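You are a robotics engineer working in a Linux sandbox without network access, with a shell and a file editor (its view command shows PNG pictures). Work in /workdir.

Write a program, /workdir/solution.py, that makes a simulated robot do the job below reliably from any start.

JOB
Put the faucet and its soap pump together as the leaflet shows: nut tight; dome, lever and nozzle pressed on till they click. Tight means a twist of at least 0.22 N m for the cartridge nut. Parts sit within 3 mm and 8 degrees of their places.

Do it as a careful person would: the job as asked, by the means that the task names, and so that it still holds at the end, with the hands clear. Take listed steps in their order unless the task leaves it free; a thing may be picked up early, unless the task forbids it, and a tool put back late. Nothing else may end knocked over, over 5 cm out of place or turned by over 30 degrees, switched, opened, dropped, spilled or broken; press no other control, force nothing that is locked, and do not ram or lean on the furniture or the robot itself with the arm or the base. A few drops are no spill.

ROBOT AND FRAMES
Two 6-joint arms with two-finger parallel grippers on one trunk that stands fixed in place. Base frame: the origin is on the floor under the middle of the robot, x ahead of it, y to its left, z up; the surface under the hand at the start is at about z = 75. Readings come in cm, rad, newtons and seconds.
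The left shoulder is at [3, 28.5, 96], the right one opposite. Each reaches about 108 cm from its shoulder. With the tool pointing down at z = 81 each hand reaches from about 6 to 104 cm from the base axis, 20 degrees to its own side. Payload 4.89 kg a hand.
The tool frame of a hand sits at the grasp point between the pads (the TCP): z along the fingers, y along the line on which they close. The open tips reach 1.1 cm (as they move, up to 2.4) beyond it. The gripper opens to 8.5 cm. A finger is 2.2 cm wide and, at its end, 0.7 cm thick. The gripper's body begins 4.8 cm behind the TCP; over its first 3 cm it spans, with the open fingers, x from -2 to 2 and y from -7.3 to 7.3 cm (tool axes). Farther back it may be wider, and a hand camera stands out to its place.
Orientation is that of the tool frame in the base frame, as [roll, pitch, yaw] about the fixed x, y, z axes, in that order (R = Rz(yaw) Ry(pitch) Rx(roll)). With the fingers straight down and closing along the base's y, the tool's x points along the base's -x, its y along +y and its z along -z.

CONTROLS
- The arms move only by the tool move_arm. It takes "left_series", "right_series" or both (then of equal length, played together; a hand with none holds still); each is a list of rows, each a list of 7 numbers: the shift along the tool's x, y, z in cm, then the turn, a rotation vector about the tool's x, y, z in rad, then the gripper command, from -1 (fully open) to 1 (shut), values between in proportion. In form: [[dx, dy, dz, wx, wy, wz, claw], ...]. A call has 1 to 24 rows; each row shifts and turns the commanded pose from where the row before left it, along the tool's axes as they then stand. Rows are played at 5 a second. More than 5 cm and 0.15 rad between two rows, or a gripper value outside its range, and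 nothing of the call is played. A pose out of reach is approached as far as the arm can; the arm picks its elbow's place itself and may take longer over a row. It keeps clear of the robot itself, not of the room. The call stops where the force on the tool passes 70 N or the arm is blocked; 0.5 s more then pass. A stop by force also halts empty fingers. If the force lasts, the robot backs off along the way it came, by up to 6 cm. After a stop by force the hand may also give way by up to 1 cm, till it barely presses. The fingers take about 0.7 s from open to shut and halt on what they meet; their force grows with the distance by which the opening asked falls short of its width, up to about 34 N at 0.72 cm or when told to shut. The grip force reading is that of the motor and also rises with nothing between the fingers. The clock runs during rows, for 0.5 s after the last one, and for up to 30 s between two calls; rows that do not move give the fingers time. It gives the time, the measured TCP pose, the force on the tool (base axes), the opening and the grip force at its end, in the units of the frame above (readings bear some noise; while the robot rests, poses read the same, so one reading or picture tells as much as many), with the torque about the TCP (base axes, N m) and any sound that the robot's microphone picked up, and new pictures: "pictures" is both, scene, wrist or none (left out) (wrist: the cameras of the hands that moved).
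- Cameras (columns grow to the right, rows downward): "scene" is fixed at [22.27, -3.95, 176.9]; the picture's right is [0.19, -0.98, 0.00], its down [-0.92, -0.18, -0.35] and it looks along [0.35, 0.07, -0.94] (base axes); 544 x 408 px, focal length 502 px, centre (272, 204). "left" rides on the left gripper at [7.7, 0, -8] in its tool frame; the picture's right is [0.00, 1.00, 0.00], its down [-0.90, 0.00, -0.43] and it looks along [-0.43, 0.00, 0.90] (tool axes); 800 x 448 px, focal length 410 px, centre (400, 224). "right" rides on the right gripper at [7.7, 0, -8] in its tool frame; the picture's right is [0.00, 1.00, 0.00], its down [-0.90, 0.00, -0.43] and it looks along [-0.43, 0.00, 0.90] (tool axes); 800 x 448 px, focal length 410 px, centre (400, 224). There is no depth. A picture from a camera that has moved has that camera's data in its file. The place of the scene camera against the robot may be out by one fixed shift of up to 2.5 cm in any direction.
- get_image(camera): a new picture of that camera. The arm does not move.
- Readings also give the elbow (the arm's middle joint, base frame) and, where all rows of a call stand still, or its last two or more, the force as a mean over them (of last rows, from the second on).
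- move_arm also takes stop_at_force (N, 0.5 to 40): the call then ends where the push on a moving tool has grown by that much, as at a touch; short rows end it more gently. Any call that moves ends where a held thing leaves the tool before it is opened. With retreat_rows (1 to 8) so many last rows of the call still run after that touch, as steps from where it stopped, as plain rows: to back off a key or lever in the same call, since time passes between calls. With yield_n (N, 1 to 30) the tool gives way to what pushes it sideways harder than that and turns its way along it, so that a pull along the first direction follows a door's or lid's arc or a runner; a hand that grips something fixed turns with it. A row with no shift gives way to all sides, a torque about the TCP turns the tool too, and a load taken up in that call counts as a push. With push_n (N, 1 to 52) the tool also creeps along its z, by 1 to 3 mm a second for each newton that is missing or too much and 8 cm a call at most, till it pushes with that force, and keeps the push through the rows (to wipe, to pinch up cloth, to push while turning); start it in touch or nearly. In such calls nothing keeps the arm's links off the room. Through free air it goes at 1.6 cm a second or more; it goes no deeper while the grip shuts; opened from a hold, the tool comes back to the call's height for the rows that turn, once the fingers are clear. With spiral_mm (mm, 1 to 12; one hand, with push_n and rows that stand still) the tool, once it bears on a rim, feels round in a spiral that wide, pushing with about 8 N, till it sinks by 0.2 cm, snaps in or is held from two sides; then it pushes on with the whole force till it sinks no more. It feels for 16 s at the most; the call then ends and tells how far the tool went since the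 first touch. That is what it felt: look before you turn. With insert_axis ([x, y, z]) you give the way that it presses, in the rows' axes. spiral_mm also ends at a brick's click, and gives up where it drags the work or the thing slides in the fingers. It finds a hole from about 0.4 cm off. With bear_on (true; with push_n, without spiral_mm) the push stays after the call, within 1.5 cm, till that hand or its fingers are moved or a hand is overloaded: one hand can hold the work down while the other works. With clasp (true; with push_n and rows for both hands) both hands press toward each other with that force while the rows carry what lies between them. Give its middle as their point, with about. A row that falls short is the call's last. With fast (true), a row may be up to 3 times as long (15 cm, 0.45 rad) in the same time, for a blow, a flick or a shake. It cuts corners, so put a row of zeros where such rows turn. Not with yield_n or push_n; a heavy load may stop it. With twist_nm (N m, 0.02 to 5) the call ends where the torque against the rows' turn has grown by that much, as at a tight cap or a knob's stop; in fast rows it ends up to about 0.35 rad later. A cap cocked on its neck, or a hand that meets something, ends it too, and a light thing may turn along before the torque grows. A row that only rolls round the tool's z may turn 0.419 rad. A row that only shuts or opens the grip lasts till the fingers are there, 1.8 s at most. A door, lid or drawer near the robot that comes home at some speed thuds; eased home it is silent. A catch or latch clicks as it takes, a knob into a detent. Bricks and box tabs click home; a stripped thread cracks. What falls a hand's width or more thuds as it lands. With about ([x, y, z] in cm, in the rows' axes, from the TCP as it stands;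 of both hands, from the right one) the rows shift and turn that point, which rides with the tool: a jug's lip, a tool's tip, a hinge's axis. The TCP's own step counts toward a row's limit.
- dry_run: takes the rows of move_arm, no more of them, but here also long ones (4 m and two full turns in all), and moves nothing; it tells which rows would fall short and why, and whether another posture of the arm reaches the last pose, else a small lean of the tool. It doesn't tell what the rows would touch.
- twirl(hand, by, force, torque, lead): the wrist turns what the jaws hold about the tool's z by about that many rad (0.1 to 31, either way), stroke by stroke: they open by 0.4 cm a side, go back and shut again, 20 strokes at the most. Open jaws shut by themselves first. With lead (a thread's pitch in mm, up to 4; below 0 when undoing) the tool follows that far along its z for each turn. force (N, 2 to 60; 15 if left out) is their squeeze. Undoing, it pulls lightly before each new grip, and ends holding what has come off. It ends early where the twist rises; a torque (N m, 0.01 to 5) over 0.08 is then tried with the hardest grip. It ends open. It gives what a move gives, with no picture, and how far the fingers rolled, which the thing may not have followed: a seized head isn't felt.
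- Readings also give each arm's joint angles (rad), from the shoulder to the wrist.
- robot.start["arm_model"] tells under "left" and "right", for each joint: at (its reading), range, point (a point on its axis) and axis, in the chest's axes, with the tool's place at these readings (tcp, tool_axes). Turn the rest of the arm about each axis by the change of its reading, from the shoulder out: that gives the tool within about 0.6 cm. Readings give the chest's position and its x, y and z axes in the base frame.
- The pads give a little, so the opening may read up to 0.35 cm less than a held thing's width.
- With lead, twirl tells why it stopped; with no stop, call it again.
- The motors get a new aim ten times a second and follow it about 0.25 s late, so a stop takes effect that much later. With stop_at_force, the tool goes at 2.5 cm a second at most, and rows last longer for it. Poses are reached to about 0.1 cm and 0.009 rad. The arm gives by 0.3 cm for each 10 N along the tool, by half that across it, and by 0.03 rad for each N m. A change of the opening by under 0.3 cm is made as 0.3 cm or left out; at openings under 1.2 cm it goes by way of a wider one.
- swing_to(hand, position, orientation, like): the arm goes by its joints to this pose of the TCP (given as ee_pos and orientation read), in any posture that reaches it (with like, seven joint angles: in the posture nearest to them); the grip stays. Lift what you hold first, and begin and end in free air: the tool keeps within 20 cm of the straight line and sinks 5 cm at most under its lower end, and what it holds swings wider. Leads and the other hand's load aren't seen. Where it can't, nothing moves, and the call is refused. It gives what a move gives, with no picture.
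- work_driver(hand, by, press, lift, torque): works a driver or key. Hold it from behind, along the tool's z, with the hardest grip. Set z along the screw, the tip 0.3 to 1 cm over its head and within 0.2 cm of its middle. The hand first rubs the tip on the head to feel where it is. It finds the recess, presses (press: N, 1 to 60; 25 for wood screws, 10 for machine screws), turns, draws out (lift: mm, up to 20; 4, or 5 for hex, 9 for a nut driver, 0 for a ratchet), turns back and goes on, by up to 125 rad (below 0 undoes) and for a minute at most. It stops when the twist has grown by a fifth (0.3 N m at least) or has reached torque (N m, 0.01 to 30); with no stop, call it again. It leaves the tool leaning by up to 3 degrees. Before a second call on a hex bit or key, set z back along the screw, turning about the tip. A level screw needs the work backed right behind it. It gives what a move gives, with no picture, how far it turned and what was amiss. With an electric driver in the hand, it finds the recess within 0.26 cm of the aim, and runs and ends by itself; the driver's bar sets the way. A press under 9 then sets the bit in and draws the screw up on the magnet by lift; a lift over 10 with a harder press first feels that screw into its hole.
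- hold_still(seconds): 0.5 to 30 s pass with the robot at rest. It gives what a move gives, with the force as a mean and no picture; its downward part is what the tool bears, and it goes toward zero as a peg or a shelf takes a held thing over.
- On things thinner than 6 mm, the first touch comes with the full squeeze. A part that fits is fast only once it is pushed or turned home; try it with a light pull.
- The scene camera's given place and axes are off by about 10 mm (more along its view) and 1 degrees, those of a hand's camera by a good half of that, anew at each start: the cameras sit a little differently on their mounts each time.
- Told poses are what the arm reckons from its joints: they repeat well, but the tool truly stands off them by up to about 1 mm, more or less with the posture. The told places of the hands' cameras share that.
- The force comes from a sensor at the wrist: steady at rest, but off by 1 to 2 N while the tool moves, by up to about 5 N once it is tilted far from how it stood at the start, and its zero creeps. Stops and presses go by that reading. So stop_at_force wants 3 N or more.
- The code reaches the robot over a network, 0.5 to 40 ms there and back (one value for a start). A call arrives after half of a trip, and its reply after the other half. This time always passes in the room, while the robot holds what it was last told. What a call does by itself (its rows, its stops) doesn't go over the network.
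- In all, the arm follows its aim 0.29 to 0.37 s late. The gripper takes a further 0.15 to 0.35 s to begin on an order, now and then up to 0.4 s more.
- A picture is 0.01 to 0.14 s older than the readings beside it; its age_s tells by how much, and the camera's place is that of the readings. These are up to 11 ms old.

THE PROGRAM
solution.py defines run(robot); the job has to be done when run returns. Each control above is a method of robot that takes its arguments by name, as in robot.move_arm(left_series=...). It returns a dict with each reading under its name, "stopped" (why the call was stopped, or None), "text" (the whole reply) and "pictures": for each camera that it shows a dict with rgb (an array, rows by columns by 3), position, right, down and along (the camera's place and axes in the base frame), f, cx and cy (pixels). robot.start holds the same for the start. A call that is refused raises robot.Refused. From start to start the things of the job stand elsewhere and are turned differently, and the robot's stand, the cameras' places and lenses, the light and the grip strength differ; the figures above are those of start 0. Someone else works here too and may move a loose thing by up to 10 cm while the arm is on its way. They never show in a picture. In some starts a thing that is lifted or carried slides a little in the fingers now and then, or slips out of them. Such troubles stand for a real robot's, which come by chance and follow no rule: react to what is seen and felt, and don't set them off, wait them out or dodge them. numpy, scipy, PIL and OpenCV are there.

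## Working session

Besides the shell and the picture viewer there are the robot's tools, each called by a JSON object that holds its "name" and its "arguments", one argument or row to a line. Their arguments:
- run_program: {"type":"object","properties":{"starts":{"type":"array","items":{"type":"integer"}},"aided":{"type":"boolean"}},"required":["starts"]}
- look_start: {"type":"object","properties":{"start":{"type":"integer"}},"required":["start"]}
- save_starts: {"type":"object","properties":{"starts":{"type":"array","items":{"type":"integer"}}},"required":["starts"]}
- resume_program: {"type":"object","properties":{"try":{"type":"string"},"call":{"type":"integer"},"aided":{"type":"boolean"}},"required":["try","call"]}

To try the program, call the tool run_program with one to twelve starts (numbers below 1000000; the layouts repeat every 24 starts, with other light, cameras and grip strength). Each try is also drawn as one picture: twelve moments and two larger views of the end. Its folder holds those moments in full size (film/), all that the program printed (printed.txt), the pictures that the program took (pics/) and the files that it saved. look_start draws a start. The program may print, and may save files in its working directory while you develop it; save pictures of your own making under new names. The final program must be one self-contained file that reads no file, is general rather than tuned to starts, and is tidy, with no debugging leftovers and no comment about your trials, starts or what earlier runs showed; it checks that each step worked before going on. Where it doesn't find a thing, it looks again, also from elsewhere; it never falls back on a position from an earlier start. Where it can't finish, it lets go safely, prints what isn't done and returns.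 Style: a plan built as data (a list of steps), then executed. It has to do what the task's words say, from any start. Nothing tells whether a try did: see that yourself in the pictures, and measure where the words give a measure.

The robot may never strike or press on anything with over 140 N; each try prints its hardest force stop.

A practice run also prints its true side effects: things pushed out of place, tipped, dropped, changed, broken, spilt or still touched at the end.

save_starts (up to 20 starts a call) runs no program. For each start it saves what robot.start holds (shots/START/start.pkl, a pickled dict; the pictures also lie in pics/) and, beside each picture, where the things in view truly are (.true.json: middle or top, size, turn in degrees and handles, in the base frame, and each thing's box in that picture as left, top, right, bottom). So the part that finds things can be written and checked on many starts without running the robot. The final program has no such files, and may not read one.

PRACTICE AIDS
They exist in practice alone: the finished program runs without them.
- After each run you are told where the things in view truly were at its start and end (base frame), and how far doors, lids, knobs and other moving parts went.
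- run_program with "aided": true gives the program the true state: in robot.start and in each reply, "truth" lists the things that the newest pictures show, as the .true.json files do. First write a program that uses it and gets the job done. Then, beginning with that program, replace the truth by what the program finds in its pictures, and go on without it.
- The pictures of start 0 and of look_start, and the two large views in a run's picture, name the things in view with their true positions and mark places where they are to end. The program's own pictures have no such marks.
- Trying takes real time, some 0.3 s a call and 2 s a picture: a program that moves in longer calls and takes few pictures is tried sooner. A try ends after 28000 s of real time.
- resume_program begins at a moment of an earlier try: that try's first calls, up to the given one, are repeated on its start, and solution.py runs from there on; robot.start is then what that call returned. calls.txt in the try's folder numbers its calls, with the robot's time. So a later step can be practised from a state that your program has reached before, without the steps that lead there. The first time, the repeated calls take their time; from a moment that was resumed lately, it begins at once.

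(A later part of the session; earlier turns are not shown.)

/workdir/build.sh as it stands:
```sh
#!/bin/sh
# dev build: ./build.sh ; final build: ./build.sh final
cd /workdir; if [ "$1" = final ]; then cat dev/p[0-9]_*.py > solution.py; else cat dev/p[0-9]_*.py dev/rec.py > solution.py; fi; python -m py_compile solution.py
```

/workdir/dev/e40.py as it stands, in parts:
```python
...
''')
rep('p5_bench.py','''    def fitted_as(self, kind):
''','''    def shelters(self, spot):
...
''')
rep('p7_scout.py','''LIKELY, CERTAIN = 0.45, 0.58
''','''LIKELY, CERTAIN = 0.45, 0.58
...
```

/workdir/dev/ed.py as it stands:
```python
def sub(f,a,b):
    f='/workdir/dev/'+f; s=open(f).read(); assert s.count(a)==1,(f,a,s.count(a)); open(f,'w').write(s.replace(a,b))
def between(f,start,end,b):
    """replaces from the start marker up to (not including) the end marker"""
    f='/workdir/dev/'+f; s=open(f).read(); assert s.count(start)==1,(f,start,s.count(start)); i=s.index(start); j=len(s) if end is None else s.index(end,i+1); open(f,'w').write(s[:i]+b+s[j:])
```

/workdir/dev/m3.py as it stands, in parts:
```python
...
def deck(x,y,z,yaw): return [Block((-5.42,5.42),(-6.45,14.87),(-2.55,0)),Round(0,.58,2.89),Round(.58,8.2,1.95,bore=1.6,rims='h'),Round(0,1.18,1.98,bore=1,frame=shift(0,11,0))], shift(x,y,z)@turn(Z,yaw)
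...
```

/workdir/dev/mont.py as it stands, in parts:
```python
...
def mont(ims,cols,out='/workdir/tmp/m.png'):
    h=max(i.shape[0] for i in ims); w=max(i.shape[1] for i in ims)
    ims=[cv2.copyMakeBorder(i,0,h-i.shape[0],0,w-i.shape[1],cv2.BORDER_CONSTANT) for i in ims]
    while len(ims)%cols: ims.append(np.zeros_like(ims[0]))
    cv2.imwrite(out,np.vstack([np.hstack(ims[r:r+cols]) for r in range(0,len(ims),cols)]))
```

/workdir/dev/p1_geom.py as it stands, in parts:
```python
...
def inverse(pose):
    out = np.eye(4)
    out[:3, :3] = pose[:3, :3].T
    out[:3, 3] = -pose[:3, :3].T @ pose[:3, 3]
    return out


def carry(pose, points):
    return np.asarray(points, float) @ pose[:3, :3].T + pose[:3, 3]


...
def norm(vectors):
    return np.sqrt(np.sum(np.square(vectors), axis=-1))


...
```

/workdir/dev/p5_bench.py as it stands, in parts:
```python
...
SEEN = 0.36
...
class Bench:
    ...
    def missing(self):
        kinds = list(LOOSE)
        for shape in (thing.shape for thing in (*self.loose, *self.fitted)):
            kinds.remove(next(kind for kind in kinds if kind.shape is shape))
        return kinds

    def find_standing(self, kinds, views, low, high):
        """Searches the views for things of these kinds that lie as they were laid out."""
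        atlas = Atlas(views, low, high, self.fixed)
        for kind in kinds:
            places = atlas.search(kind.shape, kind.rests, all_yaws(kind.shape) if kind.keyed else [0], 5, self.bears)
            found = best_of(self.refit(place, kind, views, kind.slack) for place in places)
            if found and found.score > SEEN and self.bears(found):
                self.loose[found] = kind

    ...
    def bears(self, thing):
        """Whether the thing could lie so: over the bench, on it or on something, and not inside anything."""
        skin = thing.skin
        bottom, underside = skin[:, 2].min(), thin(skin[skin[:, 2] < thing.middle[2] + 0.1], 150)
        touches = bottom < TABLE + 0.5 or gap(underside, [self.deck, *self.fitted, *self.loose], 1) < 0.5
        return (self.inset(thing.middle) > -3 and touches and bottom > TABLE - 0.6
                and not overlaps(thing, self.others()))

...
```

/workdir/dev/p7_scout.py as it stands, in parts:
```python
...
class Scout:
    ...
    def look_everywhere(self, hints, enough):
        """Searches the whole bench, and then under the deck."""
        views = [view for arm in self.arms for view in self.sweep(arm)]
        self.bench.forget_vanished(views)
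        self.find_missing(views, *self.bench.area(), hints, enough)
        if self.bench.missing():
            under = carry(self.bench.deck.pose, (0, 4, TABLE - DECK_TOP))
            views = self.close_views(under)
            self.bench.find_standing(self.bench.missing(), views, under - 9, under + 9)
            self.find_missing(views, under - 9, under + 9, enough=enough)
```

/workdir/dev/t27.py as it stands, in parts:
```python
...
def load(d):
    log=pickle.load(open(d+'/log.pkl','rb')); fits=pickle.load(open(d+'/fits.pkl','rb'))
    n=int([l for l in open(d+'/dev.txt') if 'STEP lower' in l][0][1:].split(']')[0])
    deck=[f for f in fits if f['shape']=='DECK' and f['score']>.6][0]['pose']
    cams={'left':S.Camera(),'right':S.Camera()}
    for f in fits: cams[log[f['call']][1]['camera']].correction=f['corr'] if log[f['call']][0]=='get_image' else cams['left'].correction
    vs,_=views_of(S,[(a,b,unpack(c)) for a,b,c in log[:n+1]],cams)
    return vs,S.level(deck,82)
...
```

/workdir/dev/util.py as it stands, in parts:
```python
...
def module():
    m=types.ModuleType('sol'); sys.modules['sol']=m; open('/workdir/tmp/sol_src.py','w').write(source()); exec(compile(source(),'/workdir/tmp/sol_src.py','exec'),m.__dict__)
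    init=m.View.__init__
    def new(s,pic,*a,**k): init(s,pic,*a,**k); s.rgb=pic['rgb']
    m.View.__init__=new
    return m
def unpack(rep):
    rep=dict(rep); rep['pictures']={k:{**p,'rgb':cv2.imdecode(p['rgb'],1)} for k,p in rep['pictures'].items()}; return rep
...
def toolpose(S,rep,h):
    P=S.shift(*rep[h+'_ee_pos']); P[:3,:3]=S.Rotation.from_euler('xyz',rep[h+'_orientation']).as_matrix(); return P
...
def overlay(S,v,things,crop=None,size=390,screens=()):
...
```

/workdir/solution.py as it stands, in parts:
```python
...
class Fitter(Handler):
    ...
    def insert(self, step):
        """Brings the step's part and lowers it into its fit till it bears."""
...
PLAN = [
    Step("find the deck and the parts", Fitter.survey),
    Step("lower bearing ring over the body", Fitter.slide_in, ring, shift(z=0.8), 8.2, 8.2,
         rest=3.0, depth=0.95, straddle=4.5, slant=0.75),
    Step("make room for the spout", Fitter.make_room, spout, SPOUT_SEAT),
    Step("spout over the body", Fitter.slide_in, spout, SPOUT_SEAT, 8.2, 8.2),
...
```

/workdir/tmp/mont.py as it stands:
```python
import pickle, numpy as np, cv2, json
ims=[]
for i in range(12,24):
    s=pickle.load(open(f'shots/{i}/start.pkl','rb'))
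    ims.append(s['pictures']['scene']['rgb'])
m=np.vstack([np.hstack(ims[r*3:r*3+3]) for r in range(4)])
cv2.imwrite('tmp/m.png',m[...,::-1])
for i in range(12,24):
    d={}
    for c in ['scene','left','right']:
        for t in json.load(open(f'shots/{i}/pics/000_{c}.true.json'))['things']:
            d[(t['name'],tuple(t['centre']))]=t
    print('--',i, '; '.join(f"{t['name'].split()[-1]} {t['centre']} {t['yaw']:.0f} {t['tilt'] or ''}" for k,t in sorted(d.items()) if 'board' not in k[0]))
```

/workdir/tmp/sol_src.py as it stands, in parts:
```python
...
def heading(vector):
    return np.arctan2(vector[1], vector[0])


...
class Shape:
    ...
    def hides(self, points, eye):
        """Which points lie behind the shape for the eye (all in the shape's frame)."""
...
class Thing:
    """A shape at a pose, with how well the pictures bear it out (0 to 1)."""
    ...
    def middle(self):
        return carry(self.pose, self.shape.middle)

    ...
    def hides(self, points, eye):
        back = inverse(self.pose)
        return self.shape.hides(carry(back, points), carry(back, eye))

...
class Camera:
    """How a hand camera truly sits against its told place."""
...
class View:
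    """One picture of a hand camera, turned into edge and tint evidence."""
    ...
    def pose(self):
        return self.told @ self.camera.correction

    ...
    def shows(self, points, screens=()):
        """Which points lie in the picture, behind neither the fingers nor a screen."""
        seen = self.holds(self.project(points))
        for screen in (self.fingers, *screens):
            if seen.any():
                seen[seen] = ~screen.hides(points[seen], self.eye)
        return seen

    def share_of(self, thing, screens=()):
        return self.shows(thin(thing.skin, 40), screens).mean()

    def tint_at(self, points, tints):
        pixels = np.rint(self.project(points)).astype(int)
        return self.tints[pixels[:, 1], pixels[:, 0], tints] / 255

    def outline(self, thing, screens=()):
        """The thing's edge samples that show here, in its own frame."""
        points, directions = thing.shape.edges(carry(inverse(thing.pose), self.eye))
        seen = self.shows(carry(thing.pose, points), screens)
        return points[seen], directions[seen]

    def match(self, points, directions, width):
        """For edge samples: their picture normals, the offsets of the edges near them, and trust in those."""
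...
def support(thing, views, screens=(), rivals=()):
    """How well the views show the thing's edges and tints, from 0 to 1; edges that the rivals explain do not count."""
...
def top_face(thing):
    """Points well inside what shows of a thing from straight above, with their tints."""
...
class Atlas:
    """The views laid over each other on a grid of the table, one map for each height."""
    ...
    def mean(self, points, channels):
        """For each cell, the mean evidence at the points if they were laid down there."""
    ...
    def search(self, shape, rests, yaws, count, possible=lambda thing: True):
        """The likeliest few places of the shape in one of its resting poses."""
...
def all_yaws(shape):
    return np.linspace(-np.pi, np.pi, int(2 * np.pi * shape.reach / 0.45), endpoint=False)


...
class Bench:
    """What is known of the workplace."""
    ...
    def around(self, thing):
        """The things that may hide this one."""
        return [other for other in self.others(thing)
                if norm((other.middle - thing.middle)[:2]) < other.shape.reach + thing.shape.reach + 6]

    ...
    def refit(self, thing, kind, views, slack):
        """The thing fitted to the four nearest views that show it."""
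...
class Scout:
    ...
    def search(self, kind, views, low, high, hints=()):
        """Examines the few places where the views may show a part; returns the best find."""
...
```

{"name": "resume_program", "arguments": {
  "try": "044_start5",
  "call": 203
}}

```text
start 5: the program ran to its end; ended at 2456 s after 599 calls; force stops 0; side effects: none; picture: runs/045_start5/film.png
truly, at the start (base frame, cm): bearing ring middle [50.7, -3.9, 75.4], turned -140.0 degrees; bearing ring middle [42.3, 11.9, 75.4], turned 104.0 degrees; swivel spout middle [73.1, 10.9, 77.9], turned -174.0 degrees; faucet cartridge middle [52.2, 5.4, 78.2], turned 1.0 degrees; soap pump middle [48.0, 37.4, 77.9], turned -179.0 degrees; cartridge nut middle [86.9, -32.2, 75.9], turned 74.0 degrees; dome cover middle [52.0, -19.3, 76.3], turned 168.0 degrees; faucet lever middle [65.2, -19.3, 76.9], turned -86.0 degrees; pump nozzle middle [49.0, 16.1, 76.2], turned 169.0 degrees; kick board clip middle [63.8, -35.5, 75.7], turned -90.0 degrees; kick board clip middle [50.8, -35.5, 75.7], turned -90.0 degrees; oak kick board middle [58.0, -44.9, 80.4], turned -180.0 degrees; spout rest middle [61.0, 25.5, 77.5], turned -90.0 degrees; board rest middle [58.0, -44.2, 76.3], turned 180.0 degrees; pump block middle [67.0, 35.5, 76.0], turned -90.0 degrees; faucet leaflet middle [89.2, 7.8, 88.3], turned -88.0 degrees
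truly, at the end (base frame, cm): bearing ring middle [61.5, 8.4, 83.2], turned 106.0 degrees; swivel spout middle [54.1, 8.5, 87.6], turned -90.0 degrees; soap pump middle [61.5, -2.5, 83.1], turned 151.0 degrees; dome cover middle [61.5, 8.5, 90.4], turned -161.0 degrees; faucet lever middle [58.4, 8.6, 94.0], turned -90.0 degrees; pump nozzle middle [59.6, 2.8, 76.2], turned 108.0 degrees; oak kick board middle [58.0, -44.9, 80.4], turned -180.0 degrees; board rest middle [58.0, -44.2, 76.3], turned 180.0 degrees; kick board clip middle [50.8, -35.5, 75.7], turned -90.0 degrees; kick board clip middle [63.8, -35.5, 75.7], turned -90.0 degrees; pump block middle [67.0, 35.5, 76.0], turned -90.0 degrees; cabinet floor panel middle [58.0, -65.5, 76.9], turned -90.0 degrees; spout rest middle [61.0, 25.5, 77.5], turned -90.0 degrees
Trying again at 'nozzle pressed on': the nozzle is not where it was.
Stopped because the nozzle was not found. Not done: nozzle pressed on; nozzle facing front; spout facing front.
```

```bash
cd /workdir && md5sum solution.py dev/final_035.py && grep -v "  fit " runs/045_start5/dev.txt | sed -n '/STEP nozzle pressed/,$p' | cut -c1-200; ls runs/045_start5
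```

```text
a531f9c790f8ad07fb85d6f767eed964  solution.py
1d50f9e5290ef28f6028cffa4b4e00f9  dev/final_035.py
[234] STEP nozzle pressed on 0
[274] EXAMINE nozzle at [60.28  1.87 83.05] -> 0.3 [60.82 -1.07 83.87] lean 31.0 cpu 12
[281] EXAMINE nozzle at [59.77  6.89 82.86] -> 0.29 [63.81 10.6  83.3 ] lean 0.0 cpu 13
[288] EXAMINE nozzle at [63.48 10.38 83.3 ] -> 0.29 [59.52  6.69 83.85] lean 97.0 cpu 10
[293] move_arm l 1 {} pos [62.06, 4.1, 102.71] F [-0.4, 0.2, -0.4] w 3.48 0.1 
[309] EXAMINE nozzle at [60.62 -0.8  85.5 ] -> 0.3 [59.74 -3.86 84.11] lean 29.0 cpu 10
[316] EXAMINE nozzle at [59.12  3.34 82.78] -> 0.28 [60.62  0.39 84.57] lean 140.0 cpu 10
[323] EXAMINE nozzle at [64.03  9.92 83.25] -> 0.3 [59.62  6.57 83.27] lean 178.0 cpu 10
[362] EXAMINE nozzle at [58.93  3.43 82.76] -> 0.31 [60.31 -2.   85.34] lean 83.0 cpu 22
[369] EXAMINE nozzle at [59.66 10.65 82.74] -> 0.3 [62.19  6.04 84.78] lean 127.0 cpu 18
[376] EXAMINE nozzle at [64.47  8.47 83.15] -> 0.29 [60.54 11.52 84.98] lean 55.0 cpu 16
[385] move_arm r 1 {} pos [42.45, 13.73, 92.75] F [-0.3, 0.4, -1.3] w 4.68 0.0 
[390] CHOOSE nozzle right cost 19.8 at [57.34  2.06 74.95] open 1.4 grip 0 slant 67.0 goal [48. -3. 75.] 0.0 spin 0.0 slide [-8.5 -0. ] cpu 10.1
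[392] swing_to r 0 {'hand': 'right', 'position': [49.84203806018719, -0.520572841658123, 111.0], 'orientation': [-3.13910213743304, -1.1747758789996607, 0.32843258800547703], 'like': [-0.599, -0.106, 
[394] TROUBLE the nozzle is not where it was
[396] swing_to r 0 {'hand': 'right', 'position': [50.0, -45.50643908114295, 110.46458899851395], 'orientation': [3.141592653589793, -0.44499999999999984, 1.5707963267948966], 'like': [0.653, 0.112, 0.
[406] EXAMINE nozzle at [59.88  0.16 82.89] -> 0.25 [59.5  -1.31 85.8 ] lean 0.0 cpu 20
[413] EXAMINE nozzle at [60.24 -3.84 83.09] -> 0.25 [59.42 -1.57 85.83] lean 0.0 cpu 17
[422] EXAMINE nozzle at [60.72  5.74 83.13] -> 0.28 [62.82 10.9  84.22] lean 143.0 cpu 11
[461] EXAMINE nozzle at [60.23  1.86 83.03] -> 0.21 [59.75 -0.92 85.8 ] lean 0.0 cpu 11
[468] EXAMINE nozzle at [59.67  6.5  82.84] -> 0.29 [63.91 10.55 83.3 ] lean 1.0 cpu 10
[475] EXAMINE nozzle at [63.45 -1.89 83.09] -> 0.28 [61.13 -0.67 85.49] lean 120.0 cpu 11
[480] move_arm l 1 {} pos [62.13, 4.05, 102.68] F [-0.3, 0.8, 0.3] w 3.48 0.2 
[496] EXAMINE nozzle at [59.6  -1.88 85.42] -> 0.3 [61.3  -0.12 83.64] lean 38.0 cpu 12
[503] EXAMINE nozzle at [59.16  3.31 82.75] -> 0.34 [58.72  7.2  83.09] lean 3.0 cpu 13
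[510] EXAMINE nozzle at [65.19 10.69 85.35] -> 0.3 [59.79  6.78 83.55] lean 79.0 cpu 11
[549] EXAMINE nozzle at [60.28  1.89 83.06] -> 0.2 [59.7  -0.98 85.8 ] lean 0.0 cpu 22
[556] EXAMINE nozzle at [59.59  6.4  82.87] -> 0.28 [63.85 10.5  83.32] lean 1.0 cpu 12
[563] EXAMINE nozzle at [63.4  -1.88 83.08] -> 0.28 [61.37 -0.58 83.95] lean 51.0 cpu 13
[568] move_arm l 1 {} pos [62.09, 4.06, 102.75] F [-0.5, 0.6, 0.1] w 3.48 0.1 
[584] EXAMINE nozzle at [60.04 -0.45 85.5 ] -> 0.28 [61.26 -0.5  83.99] lean 49.0 cpu 13
[591] EXAMINE nozzle at [59.97  4.97 82.8 ] -> 0.3 [57.97  9.84 85.53] lean 87.0 cpu 11
[598] EXAMINE nozzle at [65.22 10.65 85.37] -> 0.29 [59.77  6.22 84.63] lean 74.0 cpu 12
[598] TROUBLE the nozzle was not found
calls.txt
dev.txt
film
film.png
fits.pkl
log.pkl
pics
printed.txt
solution.py
```

```bash
cd /workdir && ./build.sh final && md5sum solution.py && grep "^\[39[0-4]\]\|^\[38[5-9]\]" runs/045_start5/dev.txt | grep -v CHOOSE | tail -12 | cut -c1-180; cat dev/t36.py; cat dev/show.py | head -30
```

```text
bd648e1baec0fcbe5802852e36a1b082  solution.py
[385] move_arm r 1 {} pos [42.45, 13.73, 92.75] F [-0.3, 0.4, -1.3] w 4.68 0.0 
[392] swing_to r 0 {'hand': 'right', 'position': [49.84203806018719, -0.520572841658123, 111.0], 'orientation': [-3.13910213743304, -1.1747758789996607, 0.32843258800547703], 'like
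[394]   fit NOZZLE 0.0 moved [-0.09  0.01 -0.  ] [-0.1  0.1 -0. ] in deck [ 4.24  6.49 -7.06]
[394] TROUBLE the nozzle is not where it was
from util import *
S=module()
for s in map(int,sys.argv[1:]):
  kind,dk,truth,fitted={5:(S.nozzle,(61.5,8.5),(58.6,2.2,114),9),11:(S.nozzle,(56.5,3.5),(53.6,-2.4,122),9),21:(S.lever,(66.5,-6.5),(62.6,-13,-119),7)}[s]
  log=pickle.load(open(f'/workdir/runs/043_start{s}/log.pkl','rb')); fits=pickle.load(open(f'/workdir/runs/043_start{s}/fits.pkl','rb'))
  cams={}
  for f in fits:
    h=list(log[f['call']][2]['pictures'])[0]; cams[h]=S.Camera(f['corr'])
  ex=[int(l[1:l.index(']')]) for l in open(f'/workdir/runs/043_start{s}/dev.txt') if 'EXAMINE' in l]
  deck=S.shift(*dk,82)@S.turn(S.Z,np.pi); b=S.Bench(S.Thing(S.DECK,deck)); b.outline=(np.array([-35,-30]),np.array([30,60]))
  b.fitted=[S.Thing(st.kind.shape,deck@st.seat) for st in S.PLAN[1:fitted+1] if st.mouth]
  vs=[]
  for i in range(ex[-4]+1,ex[-3]):
    if log[i][2]['pictures']:
        r=unpack(log[i][2]); h=list(r['pictures'])[0]; last=log[i-1][2]; v=S.View(r['pictures'][h],cams[h],toolpose(S,last,h),last[h+'_grip_width']); v.call=i; vs.append(v)
  vs=vs[:6]
  t=S.Thing(kind.shape,S.shift(*truth[:2],75)@S.turn(S.Z,np.radians(truth[2]-90))@S.shift(*-kind.shape.middle[:2]))
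  print(s,[(v.call,float(round(v.share_of(t,b.around(t)),2)),S.carry(S.inverse(deck),v.eye).round().tolist()) for v in vs])
  r=b.refit(t,kind,vs,kind.slack); print(' true',t.middle,'refit',r.score,r.middle)
  spot=S.carry(deck,(0,4,-7)); atlas=S.Atlas(vs,spot-9,spot+9,b.fixed); pl=atlas.search(kind.shape,kind.rests,S.all_yaws(kind.shape),5,b.bears)
  print(' standing',[(float(round(b.refit(p,kind,vs,kind.slack).score,2)),p.middle.round(1).tolist(),round(np.degrees(S.heading(p.pose[:3,0])))) for p in pl])
from util import *
S=module()
run=sys.argv[1]; d=glob.glob(f'/workdir/runs/{run}')[0]
log=pickle.load(open(d+'/log.pkl','rb')); fits=pickle.load(open(d+'/fits.pkl','rb'))
calls=sorted({f['call'] for f in fits}); 
if len(sys.argv)>2: calls=[int(c) for c in sys.argv[2:]]
ims=[]
for c in calls:
    n,k,r=log[c]; r=unpack(r); h=k['camera']; last=[x[2] for x in log[:c] if 'left_ee_pos' in x[2]][-1]
    fs=[f for f in fits if f['call']==c]; cam=S.Camera()
    if fs: cam.correction=fs[0]['corr']
    v=S.View(r['pictures'][h],cam,toolpose(S,last,h),last[h+'_grip_width']); im=np.ascontiguousarray(v.rgb[...,::-1])
    best={}
    for f in fs:
        if f['shape'] not in best or f['score']>=best[f['shape']]['score']: best[f['shape']]=f
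    for i,f in enumerate(best.values()):
        t=S.Thing(getattr(S,f['shape']),f['pose']); P,_=v.outline(t,[S.Thing(getattr(S,a),p) for a,p in f['screens'] if a])
        for q in v.project(S.carry(t.pose,P)): cv2.circle(im,(int(round(q[0])),int(round(q[1]))),1,[(255,0,255),(0,0,255),(255,255,0)][i%3],-1)
    im=im[::-1,::-1][:,160:640].copy(); cv2.putText(im,f'{c} '+' '.join(f"{f['shape']} {f['score']:.2f}" for f in best.values()),(5,440),0,.55,(0,255,255),2); ims.append(im)
mont(ims,4 if len(ims)>3 else len(ims))
```

```bash
cd /workdir && cat dev/p3_vision.py
```

```text
# -------------------------------------------------------------------------------------- vision

BINS = 8
CELL = 0.3
LEVEL = 0.4


@dataclass(eq=False)
class Thing:
    """A shape at a pose, with how well the pictures bear it out (0 to 1)."""
    shape: Shape
    pose: np.ndarray
    score: float = 0.0

    @property
    def middle(self):
        return carry(self.pose, self.shape.middle)

    @property
    def skin(self):
        return carry(self.pose, self.shape.skin)

    def hides(self, points, eye):
        back = inverse(self.pose)
        return self.shape.hides(carry(back, points), carry(back, eye))

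    def distance(self, points):
        return self.shape.distance(carry(inverse(self.pose), points))


@dataclass
class Camera:
    """How a hand camera truly sits against its told place."""
    correction: np.ndarray = field(default_factory=lambda: np.eye(4))


def ramp(values, zero, one):
    return np.clip((values - zero) / (one - zero), 0, 1)


def edge_strength(tensor, nx, ny):
    """The gradient along a normal, less what runs across it."""
    along = tensor[..., 0] * nx * nx + 2 * tensor[..., 1] * nx * ny + tensor[..., 2] * ny * ny
    return np.sqrt(np.maximum(3 * along - 2 * (tensor[..., 0] + tensor[..., 2]), 0))


def saturate(strength):
    return strength ** 2 / (strength ** 2 + 49)


class View:
    """One picture of a hand camera, turned into edge and tint evidence."""

    def __init__(self, picture, camera, tool, opening):
        self.camera, self.tool = camera, tool
        self.told = shift(*picture["position"])
        self.told[:3, :3] = Rotation.from_matrix(np.c_[picture["right"], picture["down"], picture["along"]]).as_matrix()
        self.focal, self.centre = picture["f"], np.array([picture["cx"], picture["cy"]]) - 0.5
        self.fingers = Thing(fingers(round(opening, 1)), tool)
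        rgb = cv2.GaussianBlur(np.asarray(picture["rgb"], np.float32), (0, 0), 0.8)
        self.size = np.array(rgb.shape[1::-1])
        layers = np.dstack([rgb, 2 * rgb[..., 1] - rgb[..., 0] - rgb[..., 2]])
        gx, gy = (cv2.Sobel(layers, -1, dx, 1 - dx, scale=1 / 8) for dx in (1, 0))
        light = cv2.GaussianBlur(rgb[..., 1], (0, 0), 6)
        gain = 220 / (light + 60) * (1 + 2.5 * ramp(light, 205, 235))   # edges fade in shade and in glare
        self.tensor = np.dstack([(a * b).sum(2) * gain ** 2 for a, b in ((gx, gx), (gx, gy), (gy, gy))])
        red, green, blue = np.log(rgb + 8).transpose(2, 0, 1)
        greenness, warmth = green - (red + blue) / 2, red - blue
        bench = ramp(greenness, 0.04, 0.08) * ramp(abs(warmth), 0.45, 0.3)
        warmth = warmth - (np.median(warmth[bench > 0.9]) if np.any(bench > 0.9) else 0)
        plain = (1 - bench) * ramp(abs(warmth), 0.35, 0.2)
        glare = ramp(rgb.min(2), 195, 225)
        tints = {BRASS: np.maximum(ramp(warmth, 0.45, 0.8), 0.7 * glare), BLUE: ramp(warmth, -0.25, -0.55),
                 PLAIN: np.maximum(plain, 0.7 * glare), BENCH: np.maximum(bench, 0.6 * glare),
                 WOOD: np.maximum(ramp(warmth, 0.12, 0.25) * ramp(warmth, 1.1, 0.8), 0.6 * glare)}
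        self.tints = np.dstack([(255 * tints[tint]).astype(np.uint8) for tint in sorted(tints)])

    @property
    def pose(self):
        return self.told @ self.camera.correction

    @property
    def eye(self):
        return self.pose[:3, 3]

    def project(self, points):
        local = carry(inverse(self.pose), points)
        return local[..., :2] / np.maximum(local[..., 2:], 0.5) * self.focal + self.centre

    def holds(self, pixels, margin=2):
        return np.all((pixels > margin) & (pixels < self.size - 1 - margin), axis=-1)

    def shows(self, points, screens=()):
        """Which points lie in the picture, behind neither the fingers nor a screen."""
        seen = self.holds(self.project(points))
        for screen in (self.fingers, *screens):
            if seen.any():
                seen[seen] = ~screen.hides(points[seen], self.eye)
        return seen

    def share_of(self, thing, screens=()):
        return self.shows(thin(thing.skin, 40), screens).mean()

    def tint_at(self, points, tints):
        pixels = np.rint(self.project(points)).astype(int)
        return self.tints[pixels[:, 1], pixels[:, 0], tints] / 255

    def outline(self, thing, screens=()):
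        """The thing's edge samples that show here, in its own frame."""
        points, directions = thing.shape.edges(carry(inverse(thing.pose), self.eye))
        seen = self.shows(carry(thing.pose, points), screens)
        return points[seen], directions[seen]

    def match(self, points, directions, width):
        """For edge samples: their picture normals, the offsets of the edges near them, and trust in those."""
        pixels = self.project(points)
        along = self.project(points + 0.01 * directions) - pixels
        normals = np.c_[-along[:, 1], along[:, 0]] / (norm(along)[:, None] + 1e-12)
        steps = np.arange(-int(2.5 * width + 2), int(2.5 * width + 2) + 0.1, 0.5 if width < 3 else 1.0)
        probes = (pixels[:, None] + steps[:, None] * normals[:, None]).astype(np.float32)
        strength = edge_strength(cv2.remap(self.tensor, probes, None, cv2.INTER_CUBIC), normals[:, :1], normals[:, 1:])
        before, here, after = strength[:, :-2], strength[:, 1:-1], strength[:, 2:]
        peak = (here > before) & (here >= after)
        fraction = np.where(peak, 0.5 * (before - after) / np.minimum(before - 2 * here + after, -1e-6), 0)
        offsets = steps[1:-1] + fraction * (steps[1] - steps[0])
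        weights = peak * saturate(here) * np.exp(-0.5 * (offsets / width) ** 2)
        total = weights.sum(1)
        return normals, (weights * offsets).sum(1) / (total + 1e-9), np.minimum(total, 1)

    def open_area(self, screens, height):
        """A picture mask of where points at this height are not covered by the fingers or a screen."""
        mask = np.full(self.size[::-1], 255, np.uint8)
        for screen in (self.fingers, *screens):
            for solid in screen.shape.solids:
                points = carry(screen.pose, solid.skin(2.0))
                points = points[(points[:, 2] > height + 0.3) & (carry(inverse(self.pose), points)[:, 2] > 0.5)]
                if len(points) > 2:
                    cv2.fillConvexPoly(mask, cv2.convexHull(self.project(points).astype(np.int32)), 0)
        return cv2.erode(mask, np.ones((5, 5), np.uint8))

    def level_edges(self):
        """For each direction bin, how near each pixel is to a level edge that runs that way."""
        pose = self.pose
        spot = pose[:3, 3] + pose[:3, 2] * (pose[2, 3] - TABLE) / max(-pose[2, 2], 0.3)
        size = 2 * max(1, round(0.1 * self.focal / norm(spot - pose[:3, 3]))) + 1
        maps = []
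        for angle in np.arange(BINS) * np.pi / BINS:
            dx, dy = self.project(spot + turn(Z, angle)[:3, 0]) - self.project(spot)
            strength = edge_strength(self.tensor, *np.float32([-dy, dx] / np.hypot(dx, dy)))
            maps.append(cv2.dilate((255 * saturate(0.7 * strength)).astype(np.uint8), np.ones((size, size), np.uint8)))
        return np.dstack(maps)


def fit(thing, views, slack, widths, screens=(), axes=None, camera=None):
    """The thing moved till its edges lie on those in the views.

    slack is how far it may shift along and turn about the axes (of the base, by default); widths are
    the search ranges in pixels, one for each round. A given camera is calibrated along the way.
    """
    pivot = shift(*thing.middle) if axes is None else axes
    stiffness = 1 / np.r_[slack, [1.0] * 3, [0.02] * 3] ** 2
    twist, moved = np.zeros(6), thing
    for round_, width in enumerate(widths):
        if round_ % 3 == 0:
            outlines = [view.outline(moved, screens) for view in views]
        state = np.r_[twist, np.zeros(6) if camera is None else to_twist(camera.correction)]
        hessian, pull = np.diag(stiffness), -stiffness * state
        for view, (points, directions) in zip(views, outlines):
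            if len(points) == 0:
                continue
            points = carry(moved.pose, points)
            normals, offsets, trust = view.match(points, directions @ moved.pose[:3, :3].T, width)
            local = carry(inverse(view.pose), points)
            slope = np.c_[normals, -np.sum(normals * local[:, :2], axis=1) / local[:, 2]] * view.focal / local[:, 2:]
            slope_at_pivot = slope @ view.pose[:3, :3].T @ pivot[:3, :3]
            jacobian = np.c_[slope_at_pivot, np.cross(carry(inverse(pivot), points) - twist[:3], slope_at_pivot),
                             np.c_[slope, np.cross(local, slope)] * -float(view.camera is camera)]
            weighted = jacobian.T * (trust / (trust + 0.3) / (3 * max(width, 1)) ** 2)
            hessian, pull = hessian + weighted @ jacobian, pull + weighted @ offsets
        step = np.linalg.solve(hessian, pull)
        twist = np.r_[twist[:3] + step[:3], rotvec(turn(step[3:6]) @ turn(twist[3:]))]
        moved = Thing(thing.shape, pivot @ from_twist(twist) @ inverse(pivot) @ thing.pose)
        if camera is not None:
            camera.correction = camera.correction @ from_twist(step[6:])
    moved.score = support(moved, views, screens)
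    return moved


def support(thing, views, screens=(), rivals=()):
    """How well the views show the thing's edges and tints, from 0 to 1; edges that the rivals explain do not count."""
    edges, tints = [], []
    for view in views:
        points, directions = view.outline(thing, screens)
        for rival in rivals:
            theirs = carry(rival.pose, rival.shape.edges(carry(inverse(rival.pose), view.eye), 0.08)[0])
            apart = cKDTree(view.project(theirs[view.shows(theirs, set(rivals) - {rival})])).query(
                view.project(carry(thing.pose, points)))[0] > 0.18 * view.focal / norm(thing.middle - view.eye)
            points, directions = points[apart], directions[apart]
        if len(points):
            width = max(1.0, 0.06 * view.focal / norm(thing.middle - view.eye))
            edges.append(view.match(carry(thing.pose, points), directions @ thing.pose[:3, :3].T, width)[2])
        points, kinds = top_face(thing)
        seen = view.shows(points, (thing, *screens))
        tints.append(view.tint_at(points[seen], kinds[seen]))
    if sum(map(len, edges)) < 20 or sum(map(len, tints)) < 3:
        return 0.0
    return np.concatenate(edges).mean() * (0.4 + 0.6 * np.concatenate(tints).mean())


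def top_face(thing):
    """Points well inside what shows of a thing from straight above, with their tints."""
    skin = thing.skin
    low, high = skin.min(0), skin.max(0)
    step = np.clip(np.sqrt(np.prod((high - low)[:2])) / 14, 0.2, 1.5)
    grid = np.mgrid[low[0]:high[0]:step, low[1]:high[1]:step].reshape(2, -1).T
    points = np.c_[grid, np.full(len(grid), high[2] + 0.1)]
    live = np.arange(len(points))
    while len(live):
        drop = thing.distance(points[live])
        points[live, 2] -= np.where(drop > 0.02, np.maximum(drop, 0.06), 0)
        live = live[(drop > 0.02) & (points[live, 2] > low[2])]
    points = points[thing.distance(points - 0.18 * Z) < -0.08]
    local = carry(inverse(thing.pose), points)
    nearest = np.argmin([solid.distance(local) for solid in thing.shape.solids], axis=0)
    return points, np.array([solid.tint for solid in thing.shape.solids])[nearest]


class Atlas:
    """The views laid over each other on a grid of the table, one map for each height."""

    def __init__(self, views, low, high, screens=(), rim=13.0):
        self.views, self.screens = views, screens
        self.rim = int(rim / CELL) + 1
        self.origin = np.asarray(low, float)[:2]
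        self.cells = np.ceil((np.asarray(high)[:2] - self.origin) / CELL).astype(int) + 1
        self.evidence = [np.dstack([view.level_edges(), view.tints]) for view in views]
        self.maps = {}

    def level(self, index):
        if index not in self.maps:
            height = TABLE + index * LEVEL
            grid = np.indices(self.cells + 2 * self.rim).transpose(1, 2, 0) - self.rim
            points = np.dstack([self.origin + CELL * grid, np.full(grid.shape[:2], height)])
            total = np.zeros((*grid.shape[:2], self.evidence[0].shape[2]), np.float32)
            weights = np.zeros(grid.shape[:2], np.float32)
            for view, evidence in zip(self.views, self.evidence):
                pixels = view.project(points).astype(np.float32)
                steepness = (view.eye[2] - height) / norm(view.eye - points)
                weight = cv2.remap(view.open_area(self.screens, height), pixels, None, cv2.INTER_NEAREST) / 255
                weight = (weight * steepness ** 4).astype(np.float32)
                total += weight[..., None] * cv2.remap(evidence, pixels, None, cv2.INTER_NEAREST)
                weights += weight
            mean = (total + 0.05 * 70) / (weights[..., None] + 0.05)
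            self.maps[index] = np.ascontiguousarray(mean.transpose(2, 0, 1).astype(np.uint16))
        return self.maps[index]

    def mean(self, points, channels):
        """For each cell, the mean evidence at the points if they were laid down there."""
        total = np.zeros(self.cells, np.uint16)
        corners = np.rint(points[:, :2] / CELL).astype(int) + self.rim
        levels = np.rint((points[:, 2] - TABLE) / LEVEL).astype(int)
        for (i, j), level, channel in zip(corners, levels, channels):
            total += self.level(level)[channel, i:i + self.cells[0], j:j + self.cells[1]]
        return total.astype(np.float32) / (255 * max(len(points), 1))

    def search(self, shape, rests, yaws, count, possible=lambda thing: True):
        """The likeliest few places of the shape in one of its resting poses."""
        found = []
        for rest in rests:
            rest = shift(*-carry(rest, shape.middle)[:2]) @ rest
            points, directions = shape.edges(carry(inverse(rest), (TABLE + 300) * Z))
            points, directions = carry(rest, points), directions @ rest[:3, :3].T
            level = np.flatnonzero(abs(directions[:, 2]) < 0.6)
            level = thin(level, 120)
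            points, angles = points[level], heading(directions[level].T)
            face, kinds = (thin(column, 30) for column in top_face(Thing(shape, rest)))
            best, best_yaw = np.zeros(self.cells, np.float32), np.zeros(self.cells)
            for yaw in yaws:
                bins = np.rint((angles + yaw) * BINS / np.pi).astype(int) % BINS
                edges = self.mean(carry(turn(Z, yaw), points), bins)
                score = edges * (0.3 + 0.7 * self.mean(carry(turn(Z, yaw), face), BINS + kinds))
                best_yaw[score > best] = yaw
                best = np.maximum(best, score)
            peaks = np.argwhere(best == cv2.dilate(best, np.ones((7, 7), np.uint8)))
            highest = peaks[np.argsort(-best[tuple(peaks.T)])[:200]]
            found += [(best[i, j], i, j, best_yaw[i, j], rest) for i, j in highest]
        likely = (Thing(shape, shift(*(self.origin + CELL * np.array([i, j]))) @ turn(Z, yaw) @ rest, score)
                  for score, i, j, yaw, rest in sorted(found, key=lambda place: -place[0]))
        return list(itertools.islice(filter(possible, likely), count))


def gap(points, things, enough=6.0):
    """The least distance from the points to any of the things, up to enough."""
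    for thing in things:
        near = points[norm(points - thing.middle) < thing.shape.reach + enough]
        if len(near):
            enough = min(enough, thing.distance(near).min())
    return enough


def overlaps(thing, others):
    skin = thin(thing.skin, 150)
    return any(np.mean(other.distance(skin) < 0.1) > 0.2 for other in others
               if norm(other.middle - thing.middle) < other.shape.reach + thing.shape.reach)


def thin(items, count):
    return items[np.linspace(0, len(items) - 1, min(count, len(items))).astype(int)]


def all_yaws(shape):
    return np.linspace(-np.pi, np.pi, int(2 * np.pi * shape.reach / 0.45), endpoint=False)
```

```bash
cd /workdir/dev && cat mont.py && python show.py 045_start5 394 && cat > t38.py <<'EOF'
from util import *
S=module()
log=pickle.load(open('/workdir/runs/045_start5/log.pkl','rb')); fits=pickle.load(open('/workdir/runs/045_start5/fits.pkl','rb'))
f=[f for f in fits if f['call']==394][0]
r=unpack(log[394][2]); last=log[393][2]; h='right'
v=S.View(r['pictures'][h],S.Camera(f['corr']),toolpose(S,last,h),last[h+'_grip_width'])
t=S.Thing(S.NOZZLE,f['pose']); sc=[S.Thing(getattr(S,a),p) for a,p in f['screens'] if a]
print('eye',v.eye,'share',v.share_of(t,sc),'noscreens',v.share_of(t),[ (a,round(float(np.mean(S.Thing(getattr(S,a),p).hides(t.skin,v.eye))),2)) for a,p in f['screens']])
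print(len(v.outline(t,sc)[0]))
EOF
python t38.py
```

```text
import cv2,numpy as np,sys
def mont(ims,cols,out='/workdir/tmp/m.png'):
    h=max(i.shape[0] for i in ims); w=max(i.shape[1] for i in ims)
    ims=[cv2.copyMakeBorder(i,0,h-i.shape[0],0,w-i.shape[1],cv2.BORDER_CONSTANT) for i in ims]
    while len(ims)%cols: ims.append(np.zeros_like(ims[0]))
    cv2.imwrite(out,np.vstack([np.hstack(ims[r:r+cols]) for r in range(0,len(ims),cols)]))
eye [44.7  -2.33 90.91] share 0.7 noscreens 1.0 [('DECK', 0.33), ('DECK_UNDERSIDE', 0.0), ('LEAFLET_STAND', 0.0), ('RING', 0.0), ('SPOUT', 0.0), ('RING', 0.0), ('CARTRIDGE', 0.0), ('NUT', 0.0), ('DOME', 0.0), ('LEVER', 0.0), ('PUMP', 0.0)]
111
```

View /workdir/tmp/m.png

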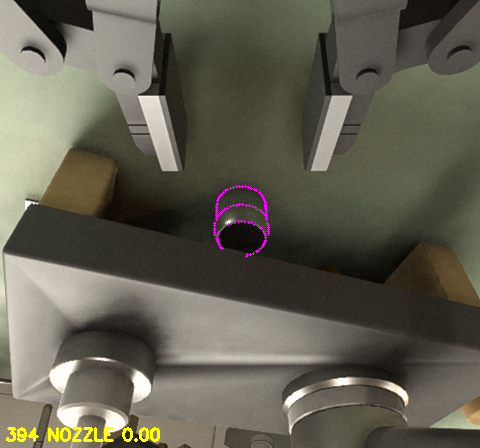

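```bash
cd /workdir/dev && cat >> t38.py <<'EOF'
P,k=S.top_face(t); print(len(P),'self',v.shows(P,(t,)).sum(),'screens',v.shows(P,sc).sum(),'both',v.shows(P,(t,*sc)).sum())
print(S.carry(S.inverse(t.pose),P[v.shows(P,sc)]).round(2)[:40])
print(S.support(t,[v],sc))
p,d=v.outline(t,sc); w=max(1,0.06*v.focal/S.norm(t.middle-v.eye)); print(v.match(S.carry(t.pose,p),d@t.pose[:3,:3].T,w)[2].mean())
print(v.tint_at(P[v.shows(P,sc)],S.PLAIN))
EOF
python t38.py; grep -n "def hides" -A22 p1_geom.py
```

```text
eye [44.7  -2.33 90.91] share 0.7 noscreens 1.0 [('DECK', 0.33), ('DECK_UNDERSIDE', 0.0), ('LEAFLET_STAND', 0.0), ('RING', 0.0), ('SPOUT', 0.0), ('RING', 0.0), ('CARTRIDGE', 0.0), ('NUT', 0.0), ('DOME', 0.0), ('LEVER', 0.0), ('PUMP', 0.0)]
111
15 self 14 screens 2 both 2
[[ 0.77  0.9   2.33]
 [ 1.51 -0.07  2.1 ]]
0.0
0.6565997804786584
[0. 1.]
197:    def hides(self, points, eye):
198-        """Which points lie behind the shape for the eye (all in the shape's frame)."""
199-        rays = eye - points
200-        rays /= norm(rays)[:, None]
201-        nearest = np.sum((self.middle - points) * rays, axis=1)
202-        spare = self.reach ** 2 - np.sum((points + nearest[:, None] * rays - self.middle) ** 2, axis=1)
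203-        chord = np.sqrt(np.maximum(spare, 0))
204-        travel, end = np.maximum(nearest - chord, 0.1), np.minimum(nearest + chord, norm(eye - points))
205-        hidden = np.zeros(len(points), bool)
206-        live = np.flatnonzero(travel < end)
207-        while len(live):
208-            gap = self.distance(points[live] + travel[live, None] * rays[live])
209-            hidden[live[gap < -0.015]] = True
210-            travel[live] += np.maximum(gap, 0.15 + 0.1 * np.minimum(travel[live], 2))
211-            live = live[(gap >= -0.015) & (travel[live] < end[live])]
212-        return hidden
213-
214-    def edges(self, eye, step=None):
215-        """Points and directions of the edges that the eye sees."""
216-        runs = [run for solid in self.solids + self.marks for run in solid.edges(eye, step or self.step)]
217-        points, directions = (np.vstack(column) for column in zip(*runs))
218-        seen = ~self.hides(points, eye)
219-        return points[seen], directions[seen]
```

```bash
cd /workdir/dev && cat replay.py; nproc; cat > t39.py <<'EOF'
from util import *
S=module()
log=pickle.load(open('/workdir/runs/045_start5/log.pkl','rb')); fits=pickle.load(open('/workdir/runs/045_start5/fits.pkl','rb'))
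cams={}
for f in fits:
    h=list(log[f['call']][2]['pictures'])[0]; cams[h]=S.Camera(f['corr'])
f=[f for f in fits if f['call']==394][0]
sc=[S.Thing(getattr(S,a),p) for a,p in f['screens'] if a]
b=S.Bench(sc[0]); b.fitted=sc[3:]; b.outline=(np.array([-35,-30]),np.array([30,60]))
t=S.Thing(S.NOZZLE,f['pose']); kind=S.nozzle; deck=b.deck.pose
ims=[]
for lo,hi in ((289,303),(377,391),(476,490),(564,578)):
  vs=[]
  for i in range(lo,hi):
    if log[i][2]['pictures']:
        r=unpack(log[i][2]); h=list(r['pictures'])[0]; last=log[i-1][2]; v=S.View(r['pictures'][h],cams[h],toolpose(S,last,h),last[h+'_grip_width']); v.call=i; v.hand=h; vs.append(v)
  vs=vs[:6]
  P,_=S.top_face(t)
  print([(v.call,v.hand[0],float(round(v.share_of(t,b.around(t)),2)),int(v.shows(P,(t,*b.around(t))).sum()),S.carry(S.inverse(deck),v.eye).round().tolist()) for v in vs])
  r=b.refit(t,kind,vs,kind.slack); print(' true',t.middle,'refit',r.score,r.middle)
  spot=S.carry(deck,(0,4,-7)); atlas=S.Atlas(vs,spot-9,spot+9,b.fixed); pl=atlas.search(kind.shape,kind.rests,S.all_yaws(kind.shape),5,b.bears)
  print(' standing',[(float(round(b.refit(p,kind,vs,kind.slack).score,2)),p.middle.round(1).tolist(),round(np.degrees(S.heading(p.pose[:3,0])))) for p in pl])
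  if lo<400: ims+=[overlay(S,v,[t],crop=6,size=260,screens=b.around(t)) for v in vs]
mont(ims,6)
EOF
python t39.py
```

```text
"""Replays a logged run against the current source (or the run's own) and returns the fitter at the end."""
from util import *
import traceback
class End(BaseException): pass
class Fake:
    class Refused(Exception): pass
    def __init__(s,log,upto=None,loud=True): s.log=log; s.i=0; s.start=unpack(log[0][2]); s.upto=upto or len(log)-1; s.loud=loud
    def __getattr__(s,name):
        def call(**k):
            s.i+=1
            if s.i>s.upto: raise End()
            n,kk,r=s.log[s.i]
            if n!=name or any(('series' in a) and (a not in kk) for a in k): print('diverged at',s.i,n,name); raise End()
            return unpack(r)
        return call
def replay(run,upto=None,own=False):
    d=glob.glob(f'/workdir/runs/{run}')[0]
    if own:
        import util; src=open(d+'/solution.py').read().split('# ---- development wrapper')[0]; util.source=lambda: src
    S=module(); log=pickle.load(open(d+'/log.pkl','rb')); robot=Fake(log,upto); box={}
    init=S.Fitter.__init__
    def new(s,*a): init(s,*a); box['f']=s
    S.Fitter.__init__=new
    vinit=S.View.__init__
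    def vnew(s,*a,**k): vinit(s,*a,**k); s.call=robot.i; box.setdefault('views',{})[robot.i]=s
    S.View.__init__=vnew
    tb=None
    try: S.run(robot)
    except End: tb=sys.exc_info()[2]
    except Exception: traceback.print_exc(limit=-3); tb=sys.exc_info()[2]
    frames={}
    while tb: frames[tb.tb_frame.f_code.co_name]=tb.tb_frame.f_locals; tb=tb.tb_next
    return S,box['f'],frames,box.get('views')
2
[(291, 'l', 0.0, 0, [-15.0, -0.0, 21.0]), (294, 'l', 0.0, 0, [3.0, 1.0, 31.0]), (296, 'l', 0.12, 0, [7.0, 15.0, 17.0]), (298, 'l', 0.75, 6, [29.0, -10.0, 13.0]), (300, 'l', 0.78, 8, [32.0, 3.0, 14.0]), (302, 'l', 0.75, 5, [21.0, 13.0, 7.0])]
 true [59.41  2.77 76.13] refit 0.35350172645750133 [59.58  2.86 76.12]
 standing [(0.31, [59.4, 3.0, 76.2], 25), (0.21, [58.8, 0.3, 76.2], -53), (0.17, [60.6, -4.5, 76.2], -95), (0.09, [57.9, -2.1, 76.2], -88), (0.12, [58.5, -3.9, 76.2], -88)]
[(379, 'r', 0.08, 0, [12.0, -11.0, 28.0]), (381, 'r', 0.0, 0, [3.0, 6.0, 32.0]), (383, 'r', 0.0, 0, [-1.0, 17.0, 18.0]), (386, 'r', 0.75, 6, [30.0, -10.0, 14.0]), (388, 'r', 0.78, 8, [33.0, 4.0, 14.0]), (390, 'r', 0.75, 5, [22.0, 14.0, 8.0])]
 true [59.41  2.77 76.13] refit 0.45401694087617067 [59.52  2.78 76.1 ]
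 standing [(0.29, [58.5, 3.9, 76.2], 60), (0.42, [59.4, 2.7, 76.2], 18), (0.27, [57.6, -0.3, 76.2], -81), (0.31, [58.8, 0.3, 76.2], -46), (0.12, [57.0, 2.1, 76.2], 88)]
[(478, 'l', 0.0, 0, [-15.0, -0.0, 21.0]), (481, 'l', 0.0, 0, [3.0, 1.0, 31.0]), (483, 'l', 0.15, 0, [7.0, 15.0, 17.0]), (485, 'l', 0.75, 6, [29.0, -11.0, 13.0]), (487, 'l', 0.78, 8, [32.0, 3.0, 14.0]), (489, 'l', 0.75, 5, [21.0, 13.0, 8.0])]
 true [59.41  2.77 76.13] refit 0.38619333676325224 [59.58  2.82 76.14]
 standing [(0.26, [58.5, 4.2, 76.2], 60), (0.36, [59.7, 2.4, 76.2], 4), (0.26, [59.1, 0.6, 76.2], -46), (0.1, [57.0, 2.1, 76.2], -95), (0.19, [56.7, 4.2, 76.2], 109)]
[(566, 'l', 0.0, 0, [-15.0, -0.0, 21.0]), (569, 'l', 0.0, 0, [3.0, 1.0, 31.0]), (571, 'l', 0.15, 0, [7.0, 15.0, 17.0]), (573, 'l', 0.75, 6, [29.0, -10.0, 14.0]), (575, 'l', 0.78, 8, [32.0, 4.0, 14.0]), (577, 'l', 0.75, 5, [21.0, 13.0, 8.0])]
 true [59.41  2.77 76.13] refit 0.3794186956433292 [59.57  2.86 76.14]
 standing [(0.31, [59.4, 3.0, 76.2], 25), (0.24, [58.5, 4.2, 76.2], 60), (0.25, [59.1, 0.6, 76.2], -46), (0.1, [57.0, 2.1, 76.2], -95), (0.09, [60.3, -4.5, 76.2], -88)]
```

View /workdir/tmp/m.png

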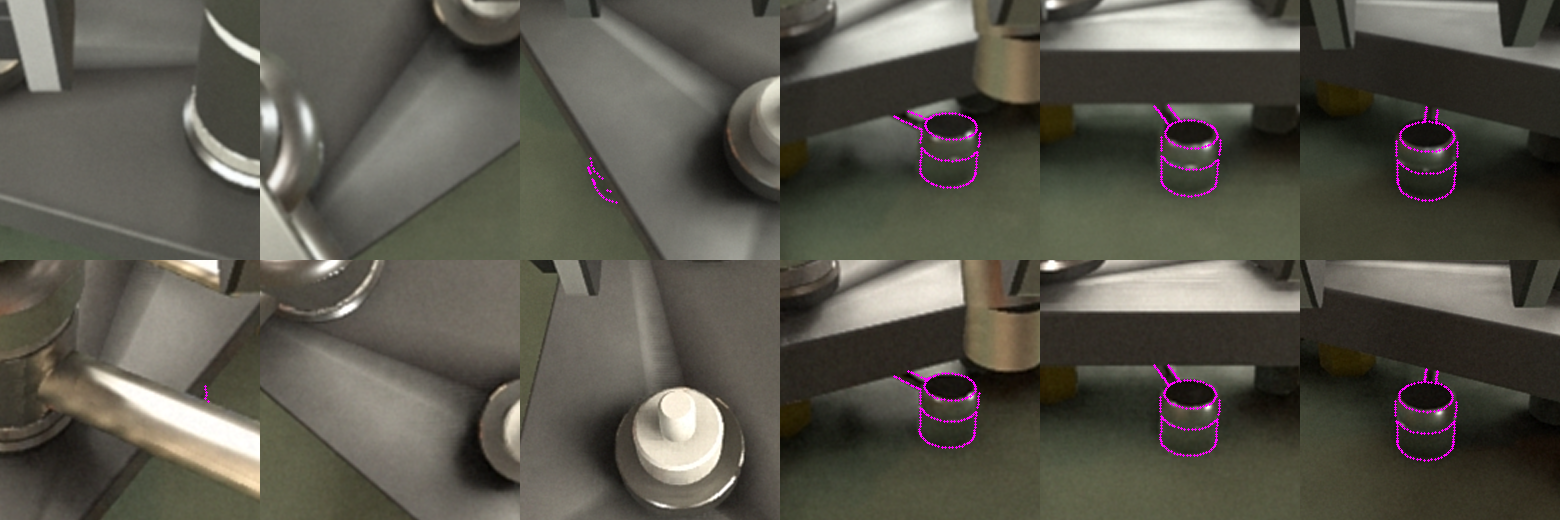

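```bash
cd /workdir && mkdir -p dev/bak044 && cp dev/p[0-9]_*.py dev/bak044/ && cat > /tmp/e45.py <<'EOF'
import sys; sys.path.insert(0,'/workdir/dev')
from ed import *
sub('p3_vision.py','''    if sum(map(len, edges)) < 20 or sum(map(len, tints)) < 3:
        return 0.0
    return np.concatenate(edges).mean() * (0.4 + 0.6 * np.concatenate(tints).mean())''',
'''    if sum(map(len, edges)) < 20:
        return 0.0
    undecided = [0.5] * (3 - sum(map(len, tints)))      # stands in for a top face that is hidden
    return np.concatenate(edges).mean() * (0.4 + 0.6 * np.concatenate([*tints, undecided]).mean())''')
sub('p5_bench.py','''    def find_standing(self, kinds, views, low, high):''','''    def find_standing(self, kinds, views, low, high, enough=SEEN):''')
sub('p5_bench.py','''            if found and found.score > SEEN and self.bears(found):''','''            if found and found.score > enough and self.bears(found):''')
sub('p7_scout.py','''        """Searches the whole bench, and then under the deck."""''','''        """Searches the whole bench, and then the shade under the deck, where a fainter match will do."""''')
sub('p7_scout.py','''        if self.bench.missing():
            under''','''        parts = [kind for kind in self.bench.missing() if kind.grips]
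        if parts:
            under''')
sub('p7_scout.py','''find_standing(self.bench.missing(), views, under - 9, under + 9)''','''find_standing(parts, views, under - 9, under + 9, 0.8 * enough)''')
EOF
python /tmp/e45.py && (cd dev && python t38.py | sed -n 6p) && ./build.sh && python - <<'EOF'
import pickle
st=pickle.load(open('/workdir/shots/5/start.pkl','rb'))
src=open('/workdir/dev/x_resume.py').read().split('\n')
src=[f"_MODEL={st['arm_model']!r}" if l.startswith('_MODEL') else f"_CHEST={list(st['chest position'])!r}" if l.startswith('_CHEST') else l for l in src]
open('/workdir/solution.py','a').write('\n'.join(src)+"\nPLAN[:]=[PLAN[0],*PLAN[9:12]]\nATTEMPTS=3\n")
EOF
python -m py_compile solution.py && tail -n 3 solution.py | cut -c1-100
```

```text
0.45961984633506087

PLAN[:]=[PLAN[0],*PLAN[9:12]]
ATTEMPTS=3
```

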